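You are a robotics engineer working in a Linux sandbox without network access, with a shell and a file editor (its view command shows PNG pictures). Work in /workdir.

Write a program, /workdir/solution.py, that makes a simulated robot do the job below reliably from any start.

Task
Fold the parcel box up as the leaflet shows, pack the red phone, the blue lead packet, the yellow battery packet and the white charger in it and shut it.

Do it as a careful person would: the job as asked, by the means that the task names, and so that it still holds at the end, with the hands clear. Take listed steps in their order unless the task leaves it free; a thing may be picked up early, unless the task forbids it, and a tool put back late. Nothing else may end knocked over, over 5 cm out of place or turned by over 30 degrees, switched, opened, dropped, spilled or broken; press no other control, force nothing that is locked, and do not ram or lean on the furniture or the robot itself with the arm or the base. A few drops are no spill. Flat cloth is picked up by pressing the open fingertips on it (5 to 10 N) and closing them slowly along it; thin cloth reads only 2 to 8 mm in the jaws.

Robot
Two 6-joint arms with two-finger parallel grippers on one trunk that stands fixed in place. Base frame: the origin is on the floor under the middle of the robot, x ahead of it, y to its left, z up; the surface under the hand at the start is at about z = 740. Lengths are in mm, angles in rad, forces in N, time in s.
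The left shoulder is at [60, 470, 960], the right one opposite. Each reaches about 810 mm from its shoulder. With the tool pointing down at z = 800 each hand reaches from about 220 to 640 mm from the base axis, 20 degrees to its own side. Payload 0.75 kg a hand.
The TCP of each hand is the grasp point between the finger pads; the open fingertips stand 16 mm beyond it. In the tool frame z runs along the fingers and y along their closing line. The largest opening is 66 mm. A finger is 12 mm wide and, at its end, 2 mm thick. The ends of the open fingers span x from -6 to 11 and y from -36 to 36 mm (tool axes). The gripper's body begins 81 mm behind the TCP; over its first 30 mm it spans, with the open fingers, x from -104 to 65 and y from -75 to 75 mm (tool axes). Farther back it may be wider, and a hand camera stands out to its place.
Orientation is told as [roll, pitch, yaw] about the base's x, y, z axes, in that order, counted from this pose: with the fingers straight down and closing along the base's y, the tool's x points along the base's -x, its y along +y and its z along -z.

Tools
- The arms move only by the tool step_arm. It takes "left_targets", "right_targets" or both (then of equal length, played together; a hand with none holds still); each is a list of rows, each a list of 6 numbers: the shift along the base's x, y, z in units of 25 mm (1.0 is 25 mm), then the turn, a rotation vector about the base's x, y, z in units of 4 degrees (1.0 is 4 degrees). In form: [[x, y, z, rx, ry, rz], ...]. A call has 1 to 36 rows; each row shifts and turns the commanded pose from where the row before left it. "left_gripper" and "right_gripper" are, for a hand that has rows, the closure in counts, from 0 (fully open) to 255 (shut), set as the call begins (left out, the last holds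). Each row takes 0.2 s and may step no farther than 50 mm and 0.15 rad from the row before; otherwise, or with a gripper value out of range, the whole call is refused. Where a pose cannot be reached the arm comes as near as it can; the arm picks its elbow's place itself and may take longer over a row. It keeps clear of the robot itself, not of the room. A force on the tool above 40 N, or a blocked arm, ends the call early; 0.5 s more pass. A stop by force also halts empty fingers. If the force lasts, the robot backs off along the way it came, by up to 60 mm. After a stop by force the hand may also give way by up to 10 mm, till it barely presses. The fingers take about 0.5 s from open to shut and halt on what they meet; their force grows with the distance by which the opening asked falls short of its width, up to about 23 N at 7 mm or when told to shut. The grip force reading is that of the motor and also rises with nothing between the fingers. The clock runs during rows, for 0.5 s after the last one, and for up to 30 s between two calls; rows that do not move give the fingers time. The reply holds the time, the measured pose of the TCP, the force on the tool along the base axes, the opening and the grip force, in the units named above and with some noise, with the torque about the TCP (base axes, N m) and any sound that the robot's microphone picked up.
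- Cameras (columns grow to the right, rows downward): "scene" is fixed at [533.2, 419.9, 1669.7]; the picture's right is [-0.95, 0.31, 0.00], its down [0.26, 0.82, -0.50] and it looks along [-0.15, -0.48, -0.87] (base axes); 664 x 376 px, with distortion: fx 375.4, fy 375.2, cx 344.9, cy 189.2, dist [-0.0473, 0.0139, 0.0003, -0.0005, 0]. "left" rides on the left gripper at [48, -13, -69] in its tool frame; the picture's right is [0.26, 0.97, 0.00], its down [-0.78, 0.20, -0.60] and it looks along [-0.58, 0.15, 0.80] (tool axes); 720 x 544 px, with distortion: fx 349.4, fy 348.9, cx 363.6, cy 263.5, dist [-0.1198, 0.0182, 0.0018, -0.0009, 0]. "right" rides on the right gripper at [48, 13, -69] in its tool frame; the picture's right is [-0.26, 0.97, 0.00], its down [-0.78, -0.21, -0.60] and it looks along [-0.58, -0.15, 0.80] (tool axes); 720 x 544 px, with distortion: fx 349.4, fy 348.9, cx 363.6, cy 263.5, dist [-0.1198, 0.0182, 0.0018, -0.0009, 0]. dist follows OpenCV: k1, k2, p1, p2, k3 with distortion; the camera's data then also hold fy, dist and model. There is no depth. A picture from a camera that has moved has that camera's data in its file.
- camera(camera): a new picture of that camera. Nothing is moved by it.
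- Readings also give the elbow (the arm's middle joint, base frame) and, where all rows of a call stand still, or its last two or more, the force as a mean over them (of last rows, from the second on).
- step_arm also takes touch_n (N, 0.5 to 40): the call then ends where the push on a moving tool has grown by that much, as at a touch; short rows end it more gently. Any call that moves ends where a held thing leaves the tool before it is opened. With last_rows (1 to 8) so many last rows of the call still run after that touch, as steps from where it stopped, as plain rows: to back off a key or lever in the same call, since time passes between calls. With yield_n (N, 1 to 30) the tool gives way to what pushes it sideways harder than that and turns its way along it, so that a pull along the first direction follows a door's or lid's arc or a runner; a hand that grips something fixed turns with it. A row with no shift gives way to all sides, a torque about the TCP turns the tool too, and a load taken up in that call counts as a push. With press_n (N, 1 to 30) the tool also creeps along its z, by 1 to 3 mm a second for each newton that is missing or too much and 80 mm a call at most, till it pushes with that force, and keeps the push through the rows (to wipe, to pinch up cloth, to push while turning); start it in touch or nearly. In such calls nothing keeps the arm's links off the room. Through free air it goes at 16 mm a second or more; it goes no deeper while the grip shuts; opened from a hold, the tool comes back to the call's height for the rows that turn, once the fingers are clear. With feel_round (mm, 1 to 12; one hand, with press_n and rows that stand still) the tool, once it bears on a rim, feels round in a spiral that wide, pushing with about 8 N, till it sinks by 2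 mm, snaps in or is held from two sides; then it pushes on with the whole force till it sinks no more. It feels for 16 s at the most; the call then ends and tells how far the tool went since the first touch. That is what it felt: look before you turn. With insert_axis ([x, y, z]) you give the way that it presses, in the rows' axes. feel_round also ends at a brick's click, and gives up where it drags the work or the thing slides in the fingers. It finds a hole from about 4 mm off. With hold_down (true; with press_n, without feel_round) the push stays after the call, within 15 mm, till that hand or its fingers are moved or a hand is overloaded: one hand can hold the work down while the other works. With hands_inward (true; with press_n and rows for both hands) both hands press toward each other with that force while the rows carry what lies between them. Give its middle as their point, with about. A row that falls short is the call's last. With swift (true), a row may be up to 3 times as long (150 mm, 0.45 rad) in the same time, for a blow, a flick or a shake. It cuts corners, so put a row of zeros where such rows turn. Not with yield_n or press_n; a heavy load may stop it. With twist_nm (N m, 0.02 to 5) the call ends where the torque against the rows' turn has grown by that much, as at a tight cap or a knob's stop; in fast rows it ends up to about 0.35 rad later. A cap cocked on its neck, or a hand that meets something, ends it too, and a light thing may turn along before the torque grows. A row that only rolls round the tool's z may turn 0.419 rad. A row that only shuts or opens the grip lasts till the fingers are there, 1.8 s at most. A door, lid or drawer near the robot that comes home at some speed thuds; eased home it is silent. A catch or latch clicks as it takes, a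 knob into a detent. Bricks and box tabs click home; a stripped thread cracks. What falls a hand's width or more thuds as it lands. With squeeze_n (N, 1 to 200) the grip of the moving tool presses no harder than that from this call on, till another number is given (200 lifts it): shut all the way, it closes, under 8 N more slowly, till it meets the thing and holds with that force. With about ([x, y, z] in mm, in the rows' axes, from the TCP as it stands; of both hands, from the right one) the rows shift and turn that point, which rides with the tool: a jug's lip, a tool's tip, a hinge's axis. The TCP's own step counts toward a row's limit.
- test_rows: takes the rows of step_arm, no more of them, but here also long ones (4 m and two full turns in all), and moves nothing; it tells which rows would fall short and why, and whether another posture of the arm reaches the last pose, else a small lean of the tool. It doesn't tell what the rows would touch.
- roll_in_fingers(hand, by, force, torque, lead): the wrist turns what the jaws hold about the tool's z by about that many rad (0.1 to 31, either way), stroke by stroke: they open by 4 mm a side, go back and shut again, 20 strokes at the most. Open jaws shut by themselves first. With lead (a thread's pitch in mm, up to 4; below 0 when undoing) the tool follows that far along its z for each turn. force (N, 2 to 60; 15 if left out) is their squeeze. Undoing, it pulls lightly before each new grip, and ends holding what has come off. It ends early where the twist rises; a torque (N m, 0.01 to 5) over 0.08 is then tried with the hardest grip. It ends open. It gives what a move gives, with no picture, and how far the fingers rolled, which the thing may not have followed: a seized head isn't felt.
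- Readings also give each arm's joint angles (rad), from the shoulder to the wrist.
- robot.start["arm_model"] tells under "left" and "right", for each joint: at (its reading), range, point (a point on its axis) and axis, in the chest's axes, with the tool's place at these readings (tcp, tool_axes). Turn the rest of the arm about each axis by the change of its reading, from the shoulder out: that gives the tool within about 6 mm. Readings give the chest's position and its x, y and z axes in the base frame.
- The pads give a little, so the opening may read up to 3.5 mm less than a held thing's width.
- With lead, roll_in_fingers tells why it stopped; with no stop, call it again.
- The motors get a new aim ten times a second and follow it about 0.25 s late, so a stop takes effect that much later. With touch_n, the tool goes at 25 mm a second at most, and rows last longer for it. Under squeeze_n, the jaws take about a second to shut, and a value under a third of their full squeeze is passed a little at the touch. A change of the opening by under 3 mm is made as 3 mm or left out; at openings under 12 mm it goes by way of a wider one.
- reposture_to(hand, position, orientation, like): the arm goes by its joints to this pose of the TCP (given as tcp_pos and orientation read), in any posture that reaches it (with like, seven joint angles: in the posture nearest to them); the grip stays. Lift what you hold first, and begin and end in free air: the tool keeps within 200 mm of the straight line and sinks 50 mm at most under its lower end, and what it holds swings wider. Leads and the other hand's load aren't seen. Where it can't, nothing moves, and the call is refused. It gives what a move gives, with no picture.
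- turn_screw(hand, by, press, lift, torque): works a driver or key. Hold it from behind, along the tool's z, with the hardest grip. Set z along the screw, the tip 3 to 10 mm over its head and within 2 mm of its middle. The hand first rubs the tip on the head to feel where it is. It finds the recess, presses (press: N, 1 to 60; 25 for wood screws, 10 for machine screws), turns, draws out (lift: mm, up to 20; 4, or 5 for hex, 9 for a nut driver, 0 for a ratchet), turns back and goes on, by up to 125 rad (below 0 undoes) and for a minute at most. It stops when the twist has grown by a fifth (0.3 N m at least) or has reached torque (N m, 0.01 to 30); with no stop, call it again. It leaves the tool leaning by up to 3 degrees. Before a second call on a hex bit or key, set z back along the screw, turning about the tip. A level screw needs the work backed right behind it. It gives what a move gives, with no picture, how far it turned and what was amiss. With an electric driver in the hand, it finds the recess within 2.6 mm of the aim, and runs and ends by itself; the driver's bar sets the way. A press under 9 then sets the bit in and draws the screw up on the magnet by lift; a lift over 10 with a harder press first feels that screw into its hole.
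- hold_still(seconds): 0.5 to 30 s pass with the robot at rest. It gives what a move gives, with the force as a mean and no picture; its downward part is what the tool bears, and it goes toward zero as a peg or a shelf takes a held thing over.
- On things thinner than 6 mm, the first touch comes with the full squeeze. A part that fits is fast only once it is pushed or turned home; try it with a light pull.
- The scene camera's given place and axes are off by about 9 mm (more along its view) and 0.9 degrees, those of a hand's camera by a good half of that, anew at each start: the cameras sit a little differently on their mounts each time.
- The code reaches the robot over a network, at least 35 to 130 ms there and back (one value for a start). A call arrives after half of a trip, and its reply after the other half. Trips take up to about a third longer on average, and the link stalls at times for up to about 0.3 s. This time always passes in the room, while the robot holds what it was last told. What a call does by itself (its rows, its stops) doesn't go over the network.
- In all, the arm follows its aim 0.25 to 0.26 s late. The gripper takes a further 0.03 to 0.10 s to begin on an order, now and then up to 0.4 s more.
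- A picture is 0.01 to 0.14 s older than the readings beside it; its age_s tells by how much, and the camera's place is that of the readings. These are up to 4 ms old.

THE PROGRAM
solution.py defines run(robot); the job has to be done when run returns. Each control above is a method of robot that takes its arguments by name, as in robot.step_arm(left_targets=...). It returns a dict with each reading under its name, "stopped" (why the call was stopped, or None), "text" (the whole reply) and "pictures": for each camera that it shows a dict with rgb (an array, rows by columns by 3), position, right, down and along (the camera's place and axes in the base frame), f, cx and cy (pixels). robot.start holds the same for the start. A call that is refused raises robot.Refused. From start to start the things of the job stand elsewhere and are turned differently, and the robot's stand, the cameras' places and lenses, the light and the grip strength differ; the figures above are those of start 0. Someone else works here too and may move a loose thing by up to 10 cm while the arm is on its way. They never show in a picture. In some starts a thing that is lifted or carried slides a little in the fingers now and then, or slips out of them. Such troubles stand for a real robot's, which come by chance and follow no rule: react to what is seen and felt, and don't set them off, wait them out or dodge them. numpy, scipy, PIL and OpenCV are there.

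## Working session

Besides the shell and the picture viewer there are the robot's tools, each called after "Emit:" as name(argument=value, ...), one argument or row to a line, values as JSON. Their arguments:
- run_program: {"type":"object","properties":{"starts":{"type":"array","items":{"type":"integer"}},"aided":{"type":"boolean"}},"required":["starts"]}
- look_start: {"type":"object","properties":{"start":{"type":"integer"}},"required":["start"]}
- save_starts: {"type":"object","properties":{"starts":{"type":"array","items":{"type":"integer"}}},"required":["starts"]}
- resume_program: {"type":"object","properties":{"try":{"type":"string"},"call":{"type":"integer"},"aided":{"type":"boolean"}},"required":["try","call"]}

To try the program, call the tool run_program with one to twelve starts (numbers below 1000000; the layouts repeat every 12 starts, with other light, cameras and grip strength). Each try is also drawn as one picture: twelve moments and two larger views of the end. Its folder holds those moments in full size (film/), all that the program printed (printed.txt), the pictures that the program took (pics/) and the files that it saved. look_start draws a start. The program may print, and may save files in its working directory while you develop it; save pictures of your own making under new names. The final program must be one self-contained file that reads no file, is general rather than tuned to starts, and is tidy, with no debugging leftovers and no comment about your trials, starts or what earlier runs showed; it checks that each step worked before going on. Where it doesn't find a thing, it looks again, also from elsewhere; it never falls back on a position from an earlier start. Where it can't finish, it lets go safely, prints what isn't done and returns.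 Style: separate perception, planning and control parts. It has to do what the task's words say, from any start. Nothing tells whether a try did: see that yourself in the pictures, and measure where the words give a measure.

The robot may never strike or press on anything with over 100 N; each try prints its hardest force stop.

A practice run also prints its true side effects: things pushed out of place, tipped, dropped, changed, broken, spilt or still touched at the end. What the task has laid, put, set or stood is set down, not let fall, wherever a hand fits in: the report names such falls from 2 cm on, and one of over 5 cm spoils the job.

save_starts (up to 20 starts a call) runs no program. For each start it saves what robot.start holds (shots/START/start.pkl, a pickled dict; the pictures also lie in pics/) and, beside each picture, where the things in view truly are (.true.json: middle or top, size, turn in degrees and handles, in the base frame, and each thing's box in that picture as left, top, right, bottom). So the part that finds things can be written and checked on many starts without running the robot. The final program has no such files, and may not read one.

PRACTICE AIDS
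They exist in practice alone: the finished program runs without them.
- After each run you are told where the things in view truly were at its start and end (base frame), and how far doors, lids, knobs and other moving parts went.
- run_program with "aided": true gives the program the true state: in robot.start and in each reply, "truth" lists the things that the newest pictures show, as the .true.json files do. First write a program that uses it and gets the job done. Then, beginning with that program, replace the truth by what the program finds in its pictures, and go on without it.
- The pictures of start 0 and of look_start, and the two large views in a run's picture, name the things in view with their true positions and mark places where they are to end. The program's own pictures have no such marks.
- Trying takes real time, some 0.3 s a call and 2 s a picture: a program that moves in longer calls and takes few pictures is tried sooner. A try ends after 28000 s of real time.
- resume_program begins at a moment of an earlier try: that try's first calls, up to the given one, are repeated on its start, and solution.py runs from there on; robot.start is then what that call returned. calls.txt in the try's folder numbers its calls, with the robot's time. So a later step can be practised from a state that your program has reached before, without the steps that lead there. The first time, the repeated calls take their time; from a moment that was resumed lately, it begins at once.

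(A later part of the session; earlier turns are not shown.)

```bash
cd /workdir; cat src/c_plans.py
```

```text
# ======================================================================================
# Planning: where the box has to lie for a fold, which hands do it, and how they get there
# ======================================================================================

WORLD = Pose(np.zeros(3), np.eye(3))
FOREARM = block((-25, -25, 0), (25, 25, 300), 25)
PLACES = np.array(list(itertools.product(range(260, 561, 12), range(-280, 221, 15))), float)
EASE, CONTENT = 22.0, 8.0
DRAG_POINTS = (("base", 0, 0), ("base", 60, 0), ("base", -60, 0), ("lid", 0, 170), ("lid", 60, 250), ("lid", -60, 250),
               *((name, x, y) for name, y in (("inner wall", -170), ("front wall", -110), ("back wall", 115)) for x in (-60, 60)),
               *((side_name(sx), sx * 130, 0) for sx in (1, -1)))

# A stage of a hand's work; a joined one has to be reached from the one before without the wrist swinging round.
Posture = namedtuple("Posture", "side aim width joined", defaults=(False,))
# Passes are both hands' aims at the moments when they work close together.
Rehearsal = namedtuple("Rehearsal", "script postures passes shapes gap angles")


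def gap(first, second):
    """About the least distance between two lists of (solid, pose) bodies; below zero where they overlap."""
    least = np.inf
    for bodies, others in ((first, second), (second, first)):
        points = np.concatenate([place(pose, solid.probes) for solid, pose in bodies])
        least = min(least, *(solid.distance((points - pose.p) @ pose.R).min() for solid, pose in others))
    return least


def corners_of(bodies):
    return np.concatenate([place(pose, solid.corners) for solid, pose in bodies])


def box_shape(angles, frame=WORLD):
    return [(PANELS[name].solid, pose) for name, pose in panel_poses(angles, frame).items()]


def thinned(points, spacing):
    return points[np.unique((points / spacing).round(), axis=0, return_index=True)[1]]


def panel_grid(solid):
    low, high = solid.corners.min(0), solid.corners.max(0)
    axes = [np.linspace(low[k], high[k], int((high[k] - low[k]) / 34) + 2) for k in (0, 1)]
    points = np.array(list(itertools.product(*axes, [SKIN])))
    return np.concatenate([points[solid.distance(points) < 0.1], solid.corners[solid.corners[:, 2] > 0]])


PANEL_GRIDS = {name: panel_grid(part.solid) for name, part in PANELS.items()}
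HAND_POINTS = thinned(np.concatenate([solid.probes for solid in HAND_BODY]), 28)


def box_points(angles):
    return np.concatenate([place(pose, PANEL_GRIDS[name]) for name, pose in panel_poses(angles).items()])


def unfolded(script, angles):
    """A script's actions with each hold spelt out."""
    for action in script:
        if isinstance(action, Hold):
            yield from landing(angles, action)
        else:
            yield action


def rehearse(script, angles):
    """Runs through a script in the mind: the hands' postures, the box's shapes, and how near the hands come."""
    angles, postures, passes, now, least = dict(angles), [], [], {}, np.inf
    widths, joined, shapes = dict.fromkeys(SIDES, OPEN), dict.fromkeys(SIDES, False), [box_points(angles)]
    for action in unfolded(script(angles), angles):
        if isinstance(action, Expect):
            angles.update({name: span[1] for name, span in action.ranges.items()})
            shapes.append(box_points(angles))
        elif isinstance(action, Leave):
            now.pop(action.side, None)
        elif not isinstance(action, (Look, Take)):
            side = action.side
            joined[side] &= not isinstance(action, Approach)
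            if getattr(action, "grip", None) is not None and not getattr(action, "squeeze", None):
                widths[side] = action.grip
            for aim in action.aims if isinstance(action, Move) else [action.aim]:
                now[side] = aim, hand_bodies(aim, widths[side])
                if not any(other == side and np.abs(aim.p - old.p).max() < 12 and np.abs(aim.R - old.R).max() < 0.15
                           and (old.force[2] < -5) == (aim.force[2] < -5) for other, old, *_ in postures):
                    postures.append(Posture(side, aim, widths[side], joined[side]))
                    joined[side] = True
                    apart = gap(*(bodies for _, bodies in now.values())) if len(now) == 2 else np.inf
                    least = min(least, apart)
                    if apart < 80:
                        passes.append({one: now[one][0] for one in SIDES})
    return Rehearsal(script, postures, passes, thinned(np.concatenate(shapes), 15), least, angles)


def joint_ease(q):
    """How far, as a length at the hand, the joints are from their limits and from a stretched arm."""
    stretch = 606 * (1 - np.cos((q[..., 2] - 0.196) / 2)) - 7
    limits = 150 * (np.minimum(q - JOINT_LOW - [0, 0, 0, 0, 0.1, 0], JOINT_HIGH - q).min(-1) - 0.04)
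    return np.nan_to_num(np.minimum(stretch, limits), nan=-99)


class Planner:
    """Judges work at many spots at once. Ease is the least room left anywhere, in mm: work needs more than zero."""

    def __init__(self, belief):
        self.belief, self.table = belief, belief.table

    def frames(self, spots):
        return on_table(spots, self.belief.x[HEIGHT])

    def room(self, points, margin=4):
        """The least distance of each set of points from the robot's deck and from what stands round the table."""
        deck = np.maximum(points[..., 0] - DECK.corners[:, 0].max(), np.abs(points[..., 2] - 801) - 32)
        return np.minimum(deck - 4, self.table.clearance(points) - margin).min(-1)

    def thing_map(self, without=None):
        """For each cell of the table, as bits, the things that lie on it or close by."""
        bits = np.zeros(self.table.SHAPE, np.uint8)
        for name, body in zip(self.belief.things, self.belief.thing_bodies()):
            if name != without:
                bits[grow(self.table.under([body]), 2)] |= 1 << list(THINGS).index(name)
        return bits

    def things_met(self, bits, points):
        low = points[..., 2] < self.belief.x[HEIGHT] + 36
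        return np.bitwise_or.reduce(self.table.at(bits, points) * low, -1)

    def judge_hand(self, side, aim, width, frames, bits):
        tips = compose(frames, aim)
        q = joints_for(side, tips, self.belief.calibration(side))
        ease = joint_ease(q)
        met, fit = np.zeros(len(ease), np.uint8), ease > -20
        points = place(Pose(frames.p[fit], frames.R[fit]), corners_of(hand_bodies(aim, width)))
        ease[fit], met[fit] = np.minimum(ease[fit], self.room(points)), self.things_met(bits, points)
        if aim.force[2] < -5:
            ease = np.minimum(ease, self.table.at(self.table.inset, tips.p) - 15)
        return ease, met, q

    def judge_box(self, shape, frames, bits):
        points = place(frames, shape)
        support = self.table.at(self.table.inset, place(frames, PANELS["base"].solid.corners)).min(-1) + 45
        return np.minimum(self.room(points, 12), support), self.things_met(bits, points)

    def judge(self, postures, shape, spots, bits):
        """The ease at each spot, and the things in the way there."""
        ease, met = np.full(len(spots), EASE), np.zeros(len(spots), np.uint8)
        last = {side: np.zeros((len(spots), 6)) for side in SIDES}
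        for side, aim, width, joined in postures:
            live = ease > -20
            part, more, q = self.judge_hand(side, aim, width, self.frames(spots[live]), bits)
            part[joined & (np.abs(q - last[side][live]).max(1) > np.pi)] = -99
            ease[live], met[live], last[side][live] = np.minimum(ease[live], part), met[live] | more, q
        if shape is not None:
            live = ease > -20
            part, more = self.judge_box(shape, self.frames(spots[live]), bits)
            ease[live], met[live] = np.minimum(ease[live], part), met[live] | more
        return ease, met

    def forearm_ease(self, aims, frames):
        """The ease that the hands have from each other's forearm by the readings, which the robot keeps them apart by."""
        chains = {side: arm_chain(side, joints_for(side, compose(frames, aim), self.belief.calibration(side)))
                  for side, aim in aims.items()}
        gaps = []
        for side, (_, places, _) in chains.items():
            arm, offsets = (places[2] - places[4])[:, None], place(chains[OTHER[side]][0], HAND_POINTS) - places[4][:, None]
            share = np.clip((offsets * arm).sum(-1, keepdims=True) / (arm ** 2).sum(-1, keepdims=True), 0, 1)
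            gaps.append(np.linalg.norm(offsets - share * arm, axis=-1).min(-1))
        return np.interp(np.nan_to_num(np.min(gaps, 0)), (0, 48, 54, 59, 68), (-50, -3, 3, 9, EASE))

    def judge_option(self, option, spots, bits):
        ease, met = self.judge(option.postures, option.shapes, spots, bits)
        for aims in option.passes:
            live = ease > -8
            ease[live] = np.minimum(ease[live], self.forearm_ease(aims, self.frames(spots[live])))
        return ease, met

    def judge_options(self, rehearsals, spots, bits):
        """For each spot the best of a step's options: its number, its ease and the things in its way."""
        ease, met = map(np.array, zip(*(self.judge_option(option, spots, bits) for option in rehearsals)))
        cramp = np.array([[0.3 * max(18 - option.gap, 0) + 0.2 * k] for k, option in enumerate(rehearsals)])
        best = (ease - cramp - 6.0 * np.bitwise_count(met)).argmax(0)
        return best, ease[best, np.arange(len(spots))], met[best, np.arange(len(spots))]

    def rehearse_step(self, step, angles):
        rehearsals = [rehearse(script, angles) for script in step.options]
        widest = max(option.gap for option in rehearsals)
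        return [option for option in rehearsals if option.gap > min(6, widest - 3)]

    def best_spot(self, steps, rehearsals, yaws, bits):
        """The merit, the ease and the things in the way of the spot that suits the most steps, and that spot."""
        spots, here = np.array([(*xy, angle) for angle in yaws for xy in PLACES]), self.belief.spot
        least, blocked = np.full(len(spots), EASE), np.zeros(len(spots), np.uint8)
        for count, step in enumerate(steps):
            if count:
                rehearsals = self.rehearse_step(step, rehearsals[0].angles)
            _, ease, more = self.judge_options(rehearsals, spots, bits)
            ease = np.minimum(ease, least)
            if count and ease.max() < min(CONTENT + 4, least.max() - 1):
                break
            keep = ease > min(CONTENT, ease.max() - 1)
            spots, least, blocked = spots[keep], ease[keep], (blocked | more)[keep]
        merit = least - 3.0 * np.bitwise_count(blocked) - 0.015 * np.hypot(*(spots - here)[:, :2].T)
        best = (merit - 0.1 * np.abs(spots[:, 2] - 180)).argmax()
        return merit[best], least[best], blocked[best], spots[best]

    def work_spot(self, steps, drags):
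        """Where the box is to lie for the first step, and for as many after it as can be.

        Returns that spot or, where the box can stay, the script to use; and the things that are in the way.
        The box is kept with its lid toward the robot's right, and is turned no more than it has to be.
        The more drags there have been for this step, the less is asked of the spot."""
        may_turn = drags < 4
        here, bits = self.belief.spot, self.thing_map()
        rehearsals = self.rehearse_step(steps[0], self.belief.angles())
        (option,), (present,), (met,) = self.judge_options(rehearsals, here[None], bits)
        stay = None, rehearsals[option].script, met
        square = abs(wrap(here[2] - 180)) < 9 or self.belief.packed or not may_turn
        if present >= max(CONTENT - 4 * drags, -3) and square and not met:
            return stay
        results = []
        for yaws in [[here[2] % 360]] * bool(square) + [(175, 180, 185), range(140, 221, 10)] * may_turn:
            results.append(self.best_spot(steps, rehearsals, yaws, bits))
            if results[-1][1] > (2 if self.belief.packed else 5):
                break
        merit, least, blocked, spot = max(results, key=lambda result: result[1])
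        if present > 0 and (square or least < 5) and min(present, CONTENT + 4) - 3.0 * np.bitwise_count(met) > merit - 3:
            return stay
        if least < -3:
            raise Trouble(f"there is no place on the table at which the hands can {steps[0].name}")
        return spot, None, blocked

    def drag_holds(self, side, point, width, ways, bits):
        """The holds at a point that can drag the box: for each, along each way, its ease so far and the things met."""
        angles, frames, force = self.belief.angles(), self.frames(ways.reshape(-1, 3)), 12 + len(self.belief.packed) / 2
        holds = [Hold(side, *point, azimuth, lean, spin, width, force) for azimuth in range(0, 360, 45)
                 for lean, spin in ((0, 0), (15, 0), (15, 180), (30, 0), (30, 180))]
        lifted = {name: angles[name] for name in flattened(holds[0])}
        pressed = {**angles, **dict.fromkeys(lifted, 0.0)}
        if place(panel_poses(pressed)[point[0]], [(*point[1:], 0)])[0, 2] > 2 or sum(lifted.values()) > 85:
            return
        standing = [body for body in box_shape(pressed) if corners_of([body])[:, 2].max() > 12]
        standing += [(THING_SOLIDS[name], on_table(spot, CARD)) for name, spot in self.belief.packed.items()]
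        room, touched = self.judge_box(box_points(pressed), frames, bits)
        room, touched = room - min(room[0] - 4, 0), touched & ~touched[0]
        for hold in holds:
            aim = hold_aim(hold, {}, 0, hold.force)
            ease, met, q = self.judge_hand(side, aim, width, frames, bits)
            ease[np.abs(q[:, 5] - q[0, 5]) > np.pi] = -99
            if ease[0] > 1 and not (standing and min(gap(hand_bodies(raised(aim, rise), width), standing) for rise in (0, 40)) < 6):
                first = self.judge_hand(side, raised(hold_aim(hold, lifted, 8), 55), width, self.frames(ways[0, :1]), bits)[0]
                yield (hold, np.minimum.accumulate(np.minimum(np.minimum(ease, first), room).reshape(ways.shape[:2]), 1),
                       (met | touched).reshape(ways.shape[:2]))

    def drag(self, goal):
        """How to drag the box toward the goal: the holds, the spots on the way, and the things in it.

        One hand can only shift the box; it takes two, well apart, to turn it."""
        start, bits, angles = self.belief.spot, self.thing_map(), self.belief.angles()
        change = np.r_[(goal - start)[:2], wrap(goal[2] - start[2])]
        share = np.linspace(0, 1, int(np.abs(change * [1, 1, 4]).max() / 12) + 3)[:, None]
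        ways = start + change * (share + np.array([0, 1, -1])[:, None, None] * share * (1 - share) * [1, 1, -1])
        turning = abs(change[2]) > 1

        def rate(team):
            holds, ease, met = zip(*team)
            ease, met = np.min(ease, 0), np.bitwise_or.reduce(met)
            cost = sum(hold.lean / 15 + sum(angles[name] for name in flattened(hold)) / 5 for hold in holds)
            if len(holds) == 2:
                cost += max(260 - np.hypot(holds[0].x - holds[1].x, holds[0].y - holds[1].y), 0) ** 2 / 1000
            else:
                cost += np.hypot(holds[0].x, holds[0].y) / (25 if self.belief.packed else 100)
            results = [(-np.inf,)]
            for k, count in enumerate((ease > 1).sum(1)):
                blocked = np.bitwise_or.reduce(met[k, :count])
                merit = 60 * count / len(share) + min(ease[k, count - 1], 15) - 8.0 * np.bitwise_count(blocked)
                if count > 2:
                    results.append((merit - bool(k) - cost, holds, ways[k, :count], blocked))
            return max(results, key=lambda result: result[0])

        def apart(holds, spot):
            aims = [carried(self.frames(spot), hold_aim(hold, {})) for hold in holds]
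            return gap(*(self.arm_bodies(hold.side, joints_for(hold.side, aim), OPEN) for hold, aim in zip(holds, aims))) > 35

        left, right = ([one for point in DRAG_POINTS for one in sorted(
            self.drag_holds(side, point, 12 if turning else OPEN, ways, bits), key=lambda one: rate([one])[0])[-2:]] for side in SIDES)
        teams = itertools.product(left, right) if turning else zip(left + right)
        for merit, *plan in sorted(map(rate, teams), key=lambda result: -result[0]):
            if merit > -np.inf and (not turning or all(apart(plan[0], spot) for spot in plan[1][[0, -1]])):
                return plan
        if turning and np.hypot(*change[:2]) > 25:
            return self.drag(np.r_[goal[:2], start[2]])
        raise Trouble("no hand can drag the box")

    def grasps(self, name):
        """The ways to take a thing where it lies, the best first."""
        spots, bits, found = np.array([self.belief.things[name]]), self.thing_map(), []
        others = [body for other, body in zip(self.belief.things, self.belief.thing_bodies()) if other != name]
        for grasp in itertools.starmap(Grasp, itertools.product(SIDES, (90, -90), (0, 8, 15, 22, 30), (0, 180))):
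            aims = [grasp_aim(name, grasp), grasp_aim(name, grasp, CARRY), backed(grasp_aim(name, grasp), HOVER)]
            ease = self.judge([Posture(grasp.side, aim, OPEN) for aim in aims], None, spots, bits)[0][0]
            if ease > 0:
                hands = [hand_bodies(carried(self.frames(spots[0]), aim), grasp_opening(name)) for aim in aims[::2]]
                ease = min(ease, gap(sum(hands, []), others + self.belief.box_bodies()) + 6)
            if ease > 0:
                found.append((min(ease, 12) - grasp.lean / 30, grasp))
        return [grasp for _, grasp in sorted(found, reverse=True)]

    def pull(self, name):
        """How to slide a thing under the fingertips to where it can be taken: a grasp on its top, and its way."""
        here, bits = self.belief.things[name], self.thing_map(name)
        taken = (bits > 0) | self.table.under(self.belief.box_bodies())
        room = np.minimum(ndimage.distance_transform_edt(~taken) * self.table.CELL, self.table.inset + 10)
        moves = np.array([(*along(length, heading), spin) for length in (35, 60, 90, 130)
                          for heading in range(0, 360, 15) for spin in (0, 30, -30)])
        ways = here + moves[:, None] * np.linspace(0, 1, 11)[:, None]
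        free = self.table.at(room, place(self.frames(ways), THING_SOLIDS[name].probes)).min(-1)[:, 1:].min(-1)
        takes = [self.judge([Posture(grasp.side, grasp_aim(name, grasp, rise), OPEN) for rise in (0, CARRY)], None, ways[:, -1], bits)[0]
                 for grasp in itertools.starmap(Grasp, itertools.product(SIDES, (90, -90), (0, 15, 30), (0, 180)))]
        worth, best = np.minimum(3 * free - 3, np.max(takes, 0)), (0,)
        for grasp in itertools.starmap(Grasp, itertools.product(SIDES, range(0, 360, 20), (15, 25, 35), (0, 180))):
            postures = [Posture(grasp.side, backed(pull_aim(name, grasp), away), PULL_OPENING) for away in (0, HOVER)]
            if self.judge(postures, None, here[None], bits)[0][0] > 0:
                ease = self.judge(postures, None, ways.reshape(-1, 3), bits)[0].reshape(ways.shape[:2]).min(1)
                merit = np.minimum(worth, ease + 8) * (ease > 0) - np.abs(moves) @ (0.02, 0.02, 0.08) - grasp.lean / 30
                if merit.max() > best[0]:
                    best = merit.max(), grasp, ways[merit.argmax()]
        return best[1:]

    def stow_step(self, name):
        """The step that packs a thing: each way to take it, with each way round that leaves the hand room in the box."""
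        takes, options, box = {}, [], box_shape(self.belief.angles())[1:]
        for grasp in self.grasps(name):
            takes.setdefault(grasp._replace(azimuth=0), grasp)
        for take, azimuth in itertools.product(takes.values(), (90, -90)):
            aims = [carried(berth_frame(name), grasp_aim(name, take._replace(azimuth=azimuth), rise)) for rise in (0, 40, CARRY)]
            if min(gap(hand_bodies(aim, THINGS[name].size[0] + 4), box) for aim in aims) > -3:
                options += variants(stow, [name], [take], [azimuth])
        return Step(f"pack the {name}", {}, options)

    def free_spot(self, name, grasps, box_spots):
        """One of the grasps, and a place for the thing that is clear of the others and of the box at all its spots."""
        bits = self.thing_map(name)
        taken = bits > 0
        for spot in box_spots:
            taken |= self.table.under(box_shape(self.belief.angles(), self.frames(spot)))
            taken |= self.table.under(box_shape({name: self.belief.angle(name) * (name not in ("back wall", "lid"))
                                                 for name in HINGES}, self.frames(spot)))
        room = np.minimum(ndimage.distance_transform_edt(~taken) * self.table.CELL - 25, self.table.inset - 10)
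        here = self.belief.things[name]
        spots = np.array(list(itertools.product(range(240, 700, 20), range(-500, 501, 20), range(0, 360, 30))), float)
        spots = spots[self.table.at(room, spots) > THINGS[name].size[0] / 2]
        free = self.table.at(room, place(self.frames(spots), THING_SOLIDS[name].probes)).min(-1)
        cost = 0.02 * np.hypot(*(spots - here)[:, :2].T) + 0.01 * np.abs(wrap(spots[:, 2] - here[2]))
        best = (-np.inf,)
        for grasp in grasps[:6] if len(spots) else []:
            postures = [Posture(grasp.side, grasp_aim(name, grasp, rise), OPEN) for rise in (0, 110)]
            ease = np.minimum(self.judge(postures, None, spots, bits)[0], free)
            merit = np.where(ease > 0, ease - cost, -np.inf)
            if merit.max() > best[0] + 2:
                best = merit.max(), grasp, spots[merit.argmax()]
        if len(best) == 1:
            raise Trouble(f"there is no free place for the {name}")
        return best[1:]

    def arm_bodies(self, side, q, width):
        tip, places, _ = arm_chain(side, q, self.belief.calibration(side))
        z = (places[4] - places[2]) / np.linalg.norm(places[4] - places[2])
        x = np.cross(UP, z) / np.linalg.norm(np.cross(UP, z))
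        return hand_bodies(tip, width) + [(FOREARM, Pose(places[2], np.c_[x, np.cross(z, x), z]))]

    def clearances(self, side, q, width, other, load=None):
        """How clear an arm is of the other one, of the box and the things, of the table and of the room."""
        bodies = self.arm_bodies(side, q, width)
        if load:
            bodies.append((load[0], compose(bodies[-2][1], load[1])))
        points = np.concatenate([place(pose, solid.probes) for solid, pose in bodies])
        return np.array([gap(bodies, other), gap(bodies, self.belief.box_bodies() + self.belief.thing_bodies()),
                         points[:, 2].min() - self.belief.x[HEIGHT], self.room(points)])

    def route(self, side, start, goal, width, other, load=None):
        """Joint postures that lead from start to goal through free air; load is a held (solid, pose in the tip frame)."""
        calibration = self.belief.calibration(side)

        def aside(q, height, pulls=(0, 0.08, 0.16)):
            tip = tip_pose(side, q, calibration)
            home = np.r_[(SHOULDER[side] - tip.p)[:2], 0]
            moved = [joints_for(side, Pose(tip.p + height * UP + pull * home, tip.R), calibration) for pull in pulls]
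            return next(([q] for q in moved if joint_ease(q) > -5), [])

        def clear(q):
            return self.clearances(side, q, width, other, load)

        ends = np.minimum(clear(start), clear(goal))
        wanted, needed = np.minimum(ends - 2, (28, 18, 25, 10)), np.minimum(ends - (3, 10, 10, 10), (12, 4, 8, -2))
        near = [(50,), (120,), (190,), (25, (0.25, 0.15))]
        ways = [[], *([*aside(start, *a), *aside(goal, *a)] for a in near),
                *([*aside(start, *a), PARK, *aside(goal, *b)] for a, b in itertools.product([*near, (20,)], repeat=2))]
        best = 0, None
        for way in ways:
            postures, least = [], np.full(4, np.inf)
            for a, b in itertools.pairwise([start, *way, goal]):
                tips = tip_pose(side, a), tip_pose(side, b)
                count = int(max(np.abs(b - a).max() / 0.1, np.linalg.norm(tips[1].p - tips[0].p) / 26,
                                np.linalg.norm(turn_vector(tips[1].R @ tips[0].R.T)) / 0.095)) + 1
                postures += [a + (b - a) * (k + 1) / count for k in range(count)]
            for q in postures[:-1]:
                least = np.minimum(least, clear(q))
                if (least - needed).min() < best[0] and (least < wanted).any():
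                    break
            if (least >= wanted).all():
                return postures
            best = max(best, ((least - needed).min(), postures), key=lambda result: result[0])
        if best[1] is None:
            raise Trouble(f"the {side} hand finds no free way")
        return best[1]

    def viewpoints(self, side, target, width, other):
        """Postures from which a hand's camera sees the target between its fingers."""
        for azimuth, lean, height in itertools.product(range(0, 360, 45), (0, 20), (170, 240)):
            R = tool(azimuth, lean)
            q = joints_for(side, Pose(target - R @ (-25 - 0.25 * height, 0, height), R), self.belief.calibration(side))
            if joint_ease(q) > 3 and self.clearances(side, q, width, other).min() > 25:
                yield q


# A posture, the same for both arms, that is high and close to the arm's own shoulder.
PARK = np.array([0.3, -0.55, 1.85, 0.0, 1.45, 0.0])
```

```bash
cd /workdir; sed -n 330,610p src/c_moves.py
```

```text
        yield from pinch_up(angles, "flap", Plane(side, (0, FLAP_Y), 90, flip), FLAP_EDGE - FLAP_Y, 10)
    start = angles["back wall"] + 0.75 * angles["lid"]
    below, clear = max(start - 5, 0), np.clip(along(20, angles["flap"])[1], 2, 6)
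    yield Approach(side, plane.aim(along(270, start) + (0, 40), -30, OPEN / 2), OPEN)
    yield Move(side, [plane.aim(along(269, below) + (0, rise), -42, OPEN / 2) for rise in (14, clear + 1)], free=True)
    swing = [plane.aim(along(np.interp(angle, (0, 50), (242, 232)), angle) + (0, clear),
                       np.interp(angle, (20, 70), (-42, -20)), OPEN / 2) for angle in np.linspace(below, 90, 13)]
    yield Move(side, swing, pace=10)

    def at(lid):
        return plane.aim(lid_point(90, lid, 177, 0), -20 - 0.3 * lid, 17)

    yield Move(side, [at(0)], 34, wait=0.4)
    yield Move(side, [*map(at, range(8, 41, 8))], wait=3)
    back = [plane.aim(along(radius, angle), -20, 17) for radius, angle in ((232, 80), (232, 70), (300, 65))]
    yield Move(side, [at(20), at(0), *back], pace=14, free=True)
    yield Expect({"back wall": (0, 42, 70), "lid": (0, 16, 36), "flap": (0, 19, 40)})
    yield Look(side, ["back wall", "lid"])


def fold_wing(angles, sx, hold, flip):
    name, plane = wing_name(sx), Plane(OTHER[hold.side], (sx * WING_X, 257), 90 - 90 * sx, flip)
    yield hold
    yield from pinch_up(angles, name, plane, WING_LENGTH, 11)
    yield from overfold(angles, name, plane, WING_LENGTH, 12, 101)
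    yield Look(plane.side, [name])


def fold_flap(angles, hold, flip):
    side, length = OTHER[hold.side], FLAP_EDGE - FLAP_Y
    plane = Plane(side, (0, FLAP_Y), 90, flip)

    def at(point, force=0):
        return plane.aim(point, -25, 12, (-force, 0))

    def at_edge(angle, depth, force=0, gap=0):
        return at(along(length, angle) + (0.47 * depth + gap, -depth), force)

    yield hold
    yield from pinch_up(angles, "flap", plane, length, 10)
    start = angles["flap"]
    depth = min(9, along(length, start)[1] - 2)
    yield Approach(side, raised(at_edge(start, depth, gap=12), 50), 24)
    yield Move(side, [at_edge(start, depth, gap=12)], pace=12, free=True)
    rise = [at_edge(start, depth, 3), *(at_edge(angle, 9, 3) for angle in (22, 35, 50) if angle > start + 3)]
    yield Move(side, rise + [at(along(37, angle, SKIN), 2) for angle in (65, 80, 95, 108)], pace=7, wait=4)
    yield Move(side, [at((8, 40)), at((22, 62)), at((40, 110))], pace=12, free=True)
    yield Expect({"flap": (10, 60, 90)})
    yield Look(side, ["flap"])


LID_CHAIN = ("back wall", "lid", "flap")


def flap_point(wall, lid, flap, radius, behind=SKIN):
    return lid_point(wall, lid, FLAP_Y - LID_Y, 0) + along(radius, wall + lid + flap, behind)


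def lift_lid(angles, plane):
    """Takes the flat lid up by its flap; let go from above, it stays high enough for a finger to get under it."""
    side = plane.side

    def at(pose, radius=32):
        return plane.aim(flap_point(*pose, radius, 0), sum(pose) - 90, 0)

    yield Approach(side, at([angles[name] for name in LID_CHAIN], 85), 44)
    now = np.array([angles[name] for name in LID_CHAIN])
    top = np.array([36, 15, now[2] - 8])
    yield Move(side, [at(now, 60), at(now)], free=True)
    yield Move(side, [at(now)], SHUT, wait=1)
    yield Move(side, [at(now + share * (top - now)) for share in np.linspace(0.2, 1, 5)], wait=2)
    yield Move(side, [at(top), at(top), at(top, 70), at(top, 110)], OPEN, pace=12, free=True)
    yield Expect({"back wall": (-1, 6, 30), "lid": (-1, 7, 24), "flap": (20, top[2], 90)})
    yield Look(side, ["back wall", "lid"])


def scoop_lid(angles, plane):
    """Gets a finger's pad under the lid's end and swings it upright, after which it stays half raised."""
    side = plane.side

    def under(wall, lid, gap=0, back=0):
        slope = np.interp(wall + lid, (15, 90), (32, 55))
        tip = lid_point(wall, lid, FLAP_Y - LID_Y) + along(-18, max(slope, wall + lid), gap) + along(back, slope)
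        return plane.aim(tip, slope - 90, OPEN / 2)

    yield Approach(side, under(angles["back wall"], angles["lid"], 10, 70), OPEN)
    now = np.array([angles["back wall"], angles["lid"]])
    yield Move(side, [under(*now, 10)], pace=12, free=True)
    yield Move(side, [under(*(now + share * ((85, 18) - now))) for share in np.linspace(0, 1, 10)], pace=10, wait=3)
    yield Move(side, [under(70, 14), under(55, 12), under(42, 10, 12), under(42, 10, 12, 75)], pace=14, free=True)
    yield Expect({"back wall": (-1, 36, 70), "lid": (-1, 9, 36), "flap": (20, angles["flap"], 90)})
    yield Look(side, ["back wall", "lid"])


def bring_lid_forward(angles, plane):
    """Stands the back wall up and leaves the lid half shut, with the hand behind it."""
    side, wall, lid = plane.side, angles["back wall"], angles["lid"]

    def behind_lid(wall, lid, radius, roll, gap=SKIN, shift=(0, 0)):
        return plane.aim(lid_point(wall, lid, radius, gap) + shift, roll, -OPEN / 2 - 2)

    def behind_wall(wall, gap=SKIN):
        return plane.aim(along(46, wall, gap), -46, -2)

    if lid < 30:
        radius = np.interp(wall + lid, (20, 50), (135, 110))
        yield Approach(side, behind_lid(wall, lid, radius, -62, 12, (75, 15)), OPEN)
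        yield Move(side, [behind_lid(wall, lid, radius, -62, 12), behind_lid(wall, lid, radius, -62)], pace=10)
        yield Move(side, [behind_lid(wall + share * (60 - wall), lid + share * (18 - lid), radius - 20 * share, -62)
                          for share in (0.33, 0.66, 1)], pace=10)
        yield Move(side, [behind_lid(*pose, -46) for pose in ((75, 22, 70), (90, 30, 50), (90, 45, 50), (90, 60, 50))], wait=1)
    else:
        yield Approach(side, backed(behind_wall(wall, 16), 70), OPEN)
        yield Move(side, [backed(behind_wall(wall, 16), 40)], SHUT, wait=0.4, free=True)
        yield Move(side, [behind_wall(wall, 16), *map(behind_wall, np.linspace(wall, 93, 4))], wait=1)
    yield Expect({"back wall": (90, 90, 90), "lid": (30, max(lid, 54), max(lid + 10, 72))})


def on_lid(plane, lid, roll, width=OPEN, force=0):
    return plane.aim(lid_point(90, lid, 125), roll, width / 2, (0, -force))


def tuck_flap(angles, plane):
    """Takes the lid's corner between the fingers, bends the flap under and lowers it into the box.

    A flap that has gone in holds the lid down when it is let go; else it is taken anew and bent further."""
    side = plane.side

    def astride(lid, flap, on_lid, on_flap, rise=0):
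        upper, lower = lid_point(90, lid, FLAP_Y - LID_Y - on_lid), flap_point(90, lid, flap, on_flap)
        span = upper - lower
        return plane.aim((upper + lower) / 2 + (0, rise), np.degrees(np.arctan2(span[1], span[0])), 0), min(np.hypot(*span), OPEN)

    yield Look(side, ["lid"])
    for bent in (128, 134, 140):
        if angles["lid"] > 76:
            return
        yield Look(side, ["flap"])
        yield Approach(side, astride(angles["lid"], angles["flap"], 28, 42, 40)[0], OPEN)
        lid, flap = angles["lid"], angles["flap"]
        yield Move(side, [astride(lid, flap, 28, 42, 5)[0]], free=True)
        for stage in (((lid + 62) / 2, (flap + 74) / 2, 29, 42), (61, 82, 31, 42), (62, 102, 33, 40), (63, bent, 35, 36),
                      (69, bent, 35, 32), (73, bent - 4, 35, 29), (77, bent - 14, 35, 25)):
            aim, width = astride(*stage)
            yield Move(side, [aim], width, pace=5, wait=0.4 if stage[0] == 77 else 0.2)
        yield Expect({"lid": (77, 77, 77)}, side)
        if angles["lid"] == 77:
            yield Move(side, [on_lid(plane, 80, 8, 34)])
            yield Move(side, [on_lid(plane, 82, 8)], OPEN, wait=0.4)
        yield Move(side, [raised(on_lid(plane, 82, 8), 65)], OPEN, wait=2, free=True)
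        yield Expect({"back wall": (88, 88, 88), "lid": (45, 83, 94), "flap": (10, 92, 105)})
        yield Look(side, ["lid"])
    if angles["lid"] <= 76:
        raise Trouble("the flap does not go into the box")


def shut_lid(angles, side, flip, back_flip):
    """One hand stops the box from sliding while the other brings the lid forward; then it tucks the flap in."""
    backer = OTHER[side]
    back, front = Plane(backer, (0, BACK_Y), 90, back_flip), Plane(side, (0, BACK_Y), 90, flip)

    def before_box(y, z):
        return aim_at((0, y, z), tool(90, 62), (TIP_BACK, 0, 0))

    yield Leave(side)
    yield Look(backer, ["back wall", "lid"])
    if angles["back wall"] + angles["lid"] < 10:
        yield from lift_lid(angles, back)
    yield Approach(side, before_box(-135, 85), 30)
    yield Move(side, [before_box(-110, 42), before_box(-84, 40)])
    if angles["lid"] > 35:
        yield Expect({name: (10, angles[name], 96) for name in LID_CHAIN})
        yield Look(backer, ["back wall", "lid"])
    if 8 < angles["back wall"] + angles["lid"] < 32:
        yield from scoop_lid(angles, back)
    if angles["back wall"] + angles["lid"] < 30:
        raise Trouble("the lid does not come up")
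    yield from bring_lid_forward(angles, back)
    yield Move(side, [before_box(-135, 45), before_box(-165, 110)], pace=14, free=True)
    yield from tuck_flap(angles, front)
    yield Approach(side, raised(on_lid(front, 82, 8), 65), OPEN)
    yield Move(side, [on_lid(front, 80, 8), on_lid(front, 90, 5), on_lid(front, 90, 5, force=8)], pace=5, wait=4)
    yield Expect({"back wall": (90, 90, 90), "lid": (92, 92, 92), "flap": (87, 87, 87)})
    yield Move(backer, [back.aim((20, 106), -46, 0), back.aim((80, 148), -35, 0)], pace=10, free=True)
    yield Move(side, [on_lid(front, 90, 5), raised(on_lid(front, 90, 5), 110)], pace=12, free=True)
    yield Leave(backer)
    yield Expect({"back wall": (30, 89, 92), "lid": (30, 93, 100)})
    yield Look(side, ["back wall", "lid"])


# ---- things ----

Grasp = namedtuple("Grasp", "side azimuth lean spin")
CARRY, HOVER, PULL_OPENING = 75.0, 85.0, 22.0


def grasp_aim(name, grasp, rise=0.0, force=0.0):
    """The aim for holding a thing across its width, in the thing's frame."""
    point = (0, 0, THINGS[name].size[2] / 2 - 2 + rise)
    return aim_at(point, tool(grasp.azimuth, grasp.lean, grasp.spin), force=(0, 0, -force))


def pull_aim(name, grasp, rise=0.0, force=0.0):
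    """The aim for pressing the fingertips on a thing's top, in the thing's frame."""
    return aim_at((0, 0, THINGS[name].size[2] + rise), tool(grasp.azimuth, grasp.lean, grasp.spin),
                  (TIP_BACK if grasp.spin else TIP_FRONT, 0, 0), (0, 0, -force))


def grasp_opening(name):
    return min(THINGS[name].size[0] + 18, OPEN)


def berth_frame(name):
    return on_table((*THINGS[name].berth, 0), CARD)


def set_down(name, grasp, frame):
    def at(rise, force=0):
        return carried(frame, grasp_aim(name, grasp, rise, force))

    yield Move(grasp.side, [at(CARRY), at(28)], pace=10, free=True)
    yield Move(grasp.side, [at(0), at(0, 3)], pace=4)
    yield Move(grasp.side, [at(0)], THINGS[name].size[0] + 4, wait=0.4)
    yield Move(grasp.side, [at(110)], pace=10, free=True)


def stow(angles, name, take, azimuth):
    put = take._replace(azimuth=azimuth)
    yield Take(name, take)
    yield Approach(put.side, carried(berth_frame(name), grasp_aim(name, put, CARRY)), None)
    yield from set_down(name, put, berth_frame(name))


# ---- the leaflet's steps: the least angles that show each to be done, and the scripts that can do it ----

Step = namedtuple("Step", "name least options")
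FLIPS = (1, -1)
SKEWED = (1, -1, 0.9, -0.9, 1.1, -1.1)


def variants(script, *choices):
    return [lambda angles, chosen=chosen: script(angles, *chosen) for chosen in itertools.product(*choices)]


def side_step(sx):
    holds = [Hold(side, "base", -18 * sx, 68 * HANDED[side], -90 * HANDED[side], lean) for lean in (33, 24) for side in SIDES]
    return Step(f"fold up the {side_name(sx)}", {side_name(sx): 85}, variants(fold_side, [sx], holds, FLIPS))


def ear_step(sx, sy):
    side, wall = ("left", "front wall") if sy > 0 else ("right", "back wall")
    holds = [Hold(side, wall, 0, -108 * sy, 90 * sy, lean) for lean in (30, 20)]
    return Step(f"turn in the {ear_name(sx, sy)}", {ear_name(sx, sy): 82}, variants(fold_ear, [sx], [sy], holds, (30, 24)))


def front_steps():
    near, middle, far = ([Hold("right", "base", 0, y, -90, lean, 0, 12) for lean in (33, 25)] for y in (20, 36, 76))
    return [Step("crease the inner wall", {"inner wall": 55}, variants(crease_inner_wall, near + middle, FLIPS)),
            Step("raise the front wall", {"front wall": 28}, variants(raise_front_wall, near, FLIPS)),
            Step("lock the front wall", {"front wall": 83, "wall top": 65, "inner wall": 85},
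                 variants(lock_front_wall, far, FLIPS, (34, 27), FLIPS))]


def back_step():
    holds = [Hold("left", "base", 0, 8, 90, lean, 180) for lean in (33, 25)]
    return Step("raise the back wall", {"back wall": 22, "lid": 7}, variants(raise_back_wall, holds, FLIPS))


def lid_steps():
    def holds(x):
        return [Hold("left", "lid", x, 164, 90, lean) for lean in (33, 25)]

    wings = [Step(f"fold in the {wing_name(sx)}", {wing_name(sx): 93}, variants(fold_wing, [sx], holds(-8 * sx), SKEWED))
             for sx in (1, -1)]
    return [*wings, Step("crease the tuck flap", {"flap": 45}, variants(fold_flap, holds(8), FLIPS)),
            Step("shut the lid", {"back wall": 82, "lid": 86}, variants(shut_lid, ["left"], FLIPS, FLIPS))]


FOLDING = [side_step(1), side_step(-1), *(ear_step(sx, sy) for sy in (1, -1) for sx in (1, -1)), *front_steps(), back_step()]
CLOSING = lid_steps()
```

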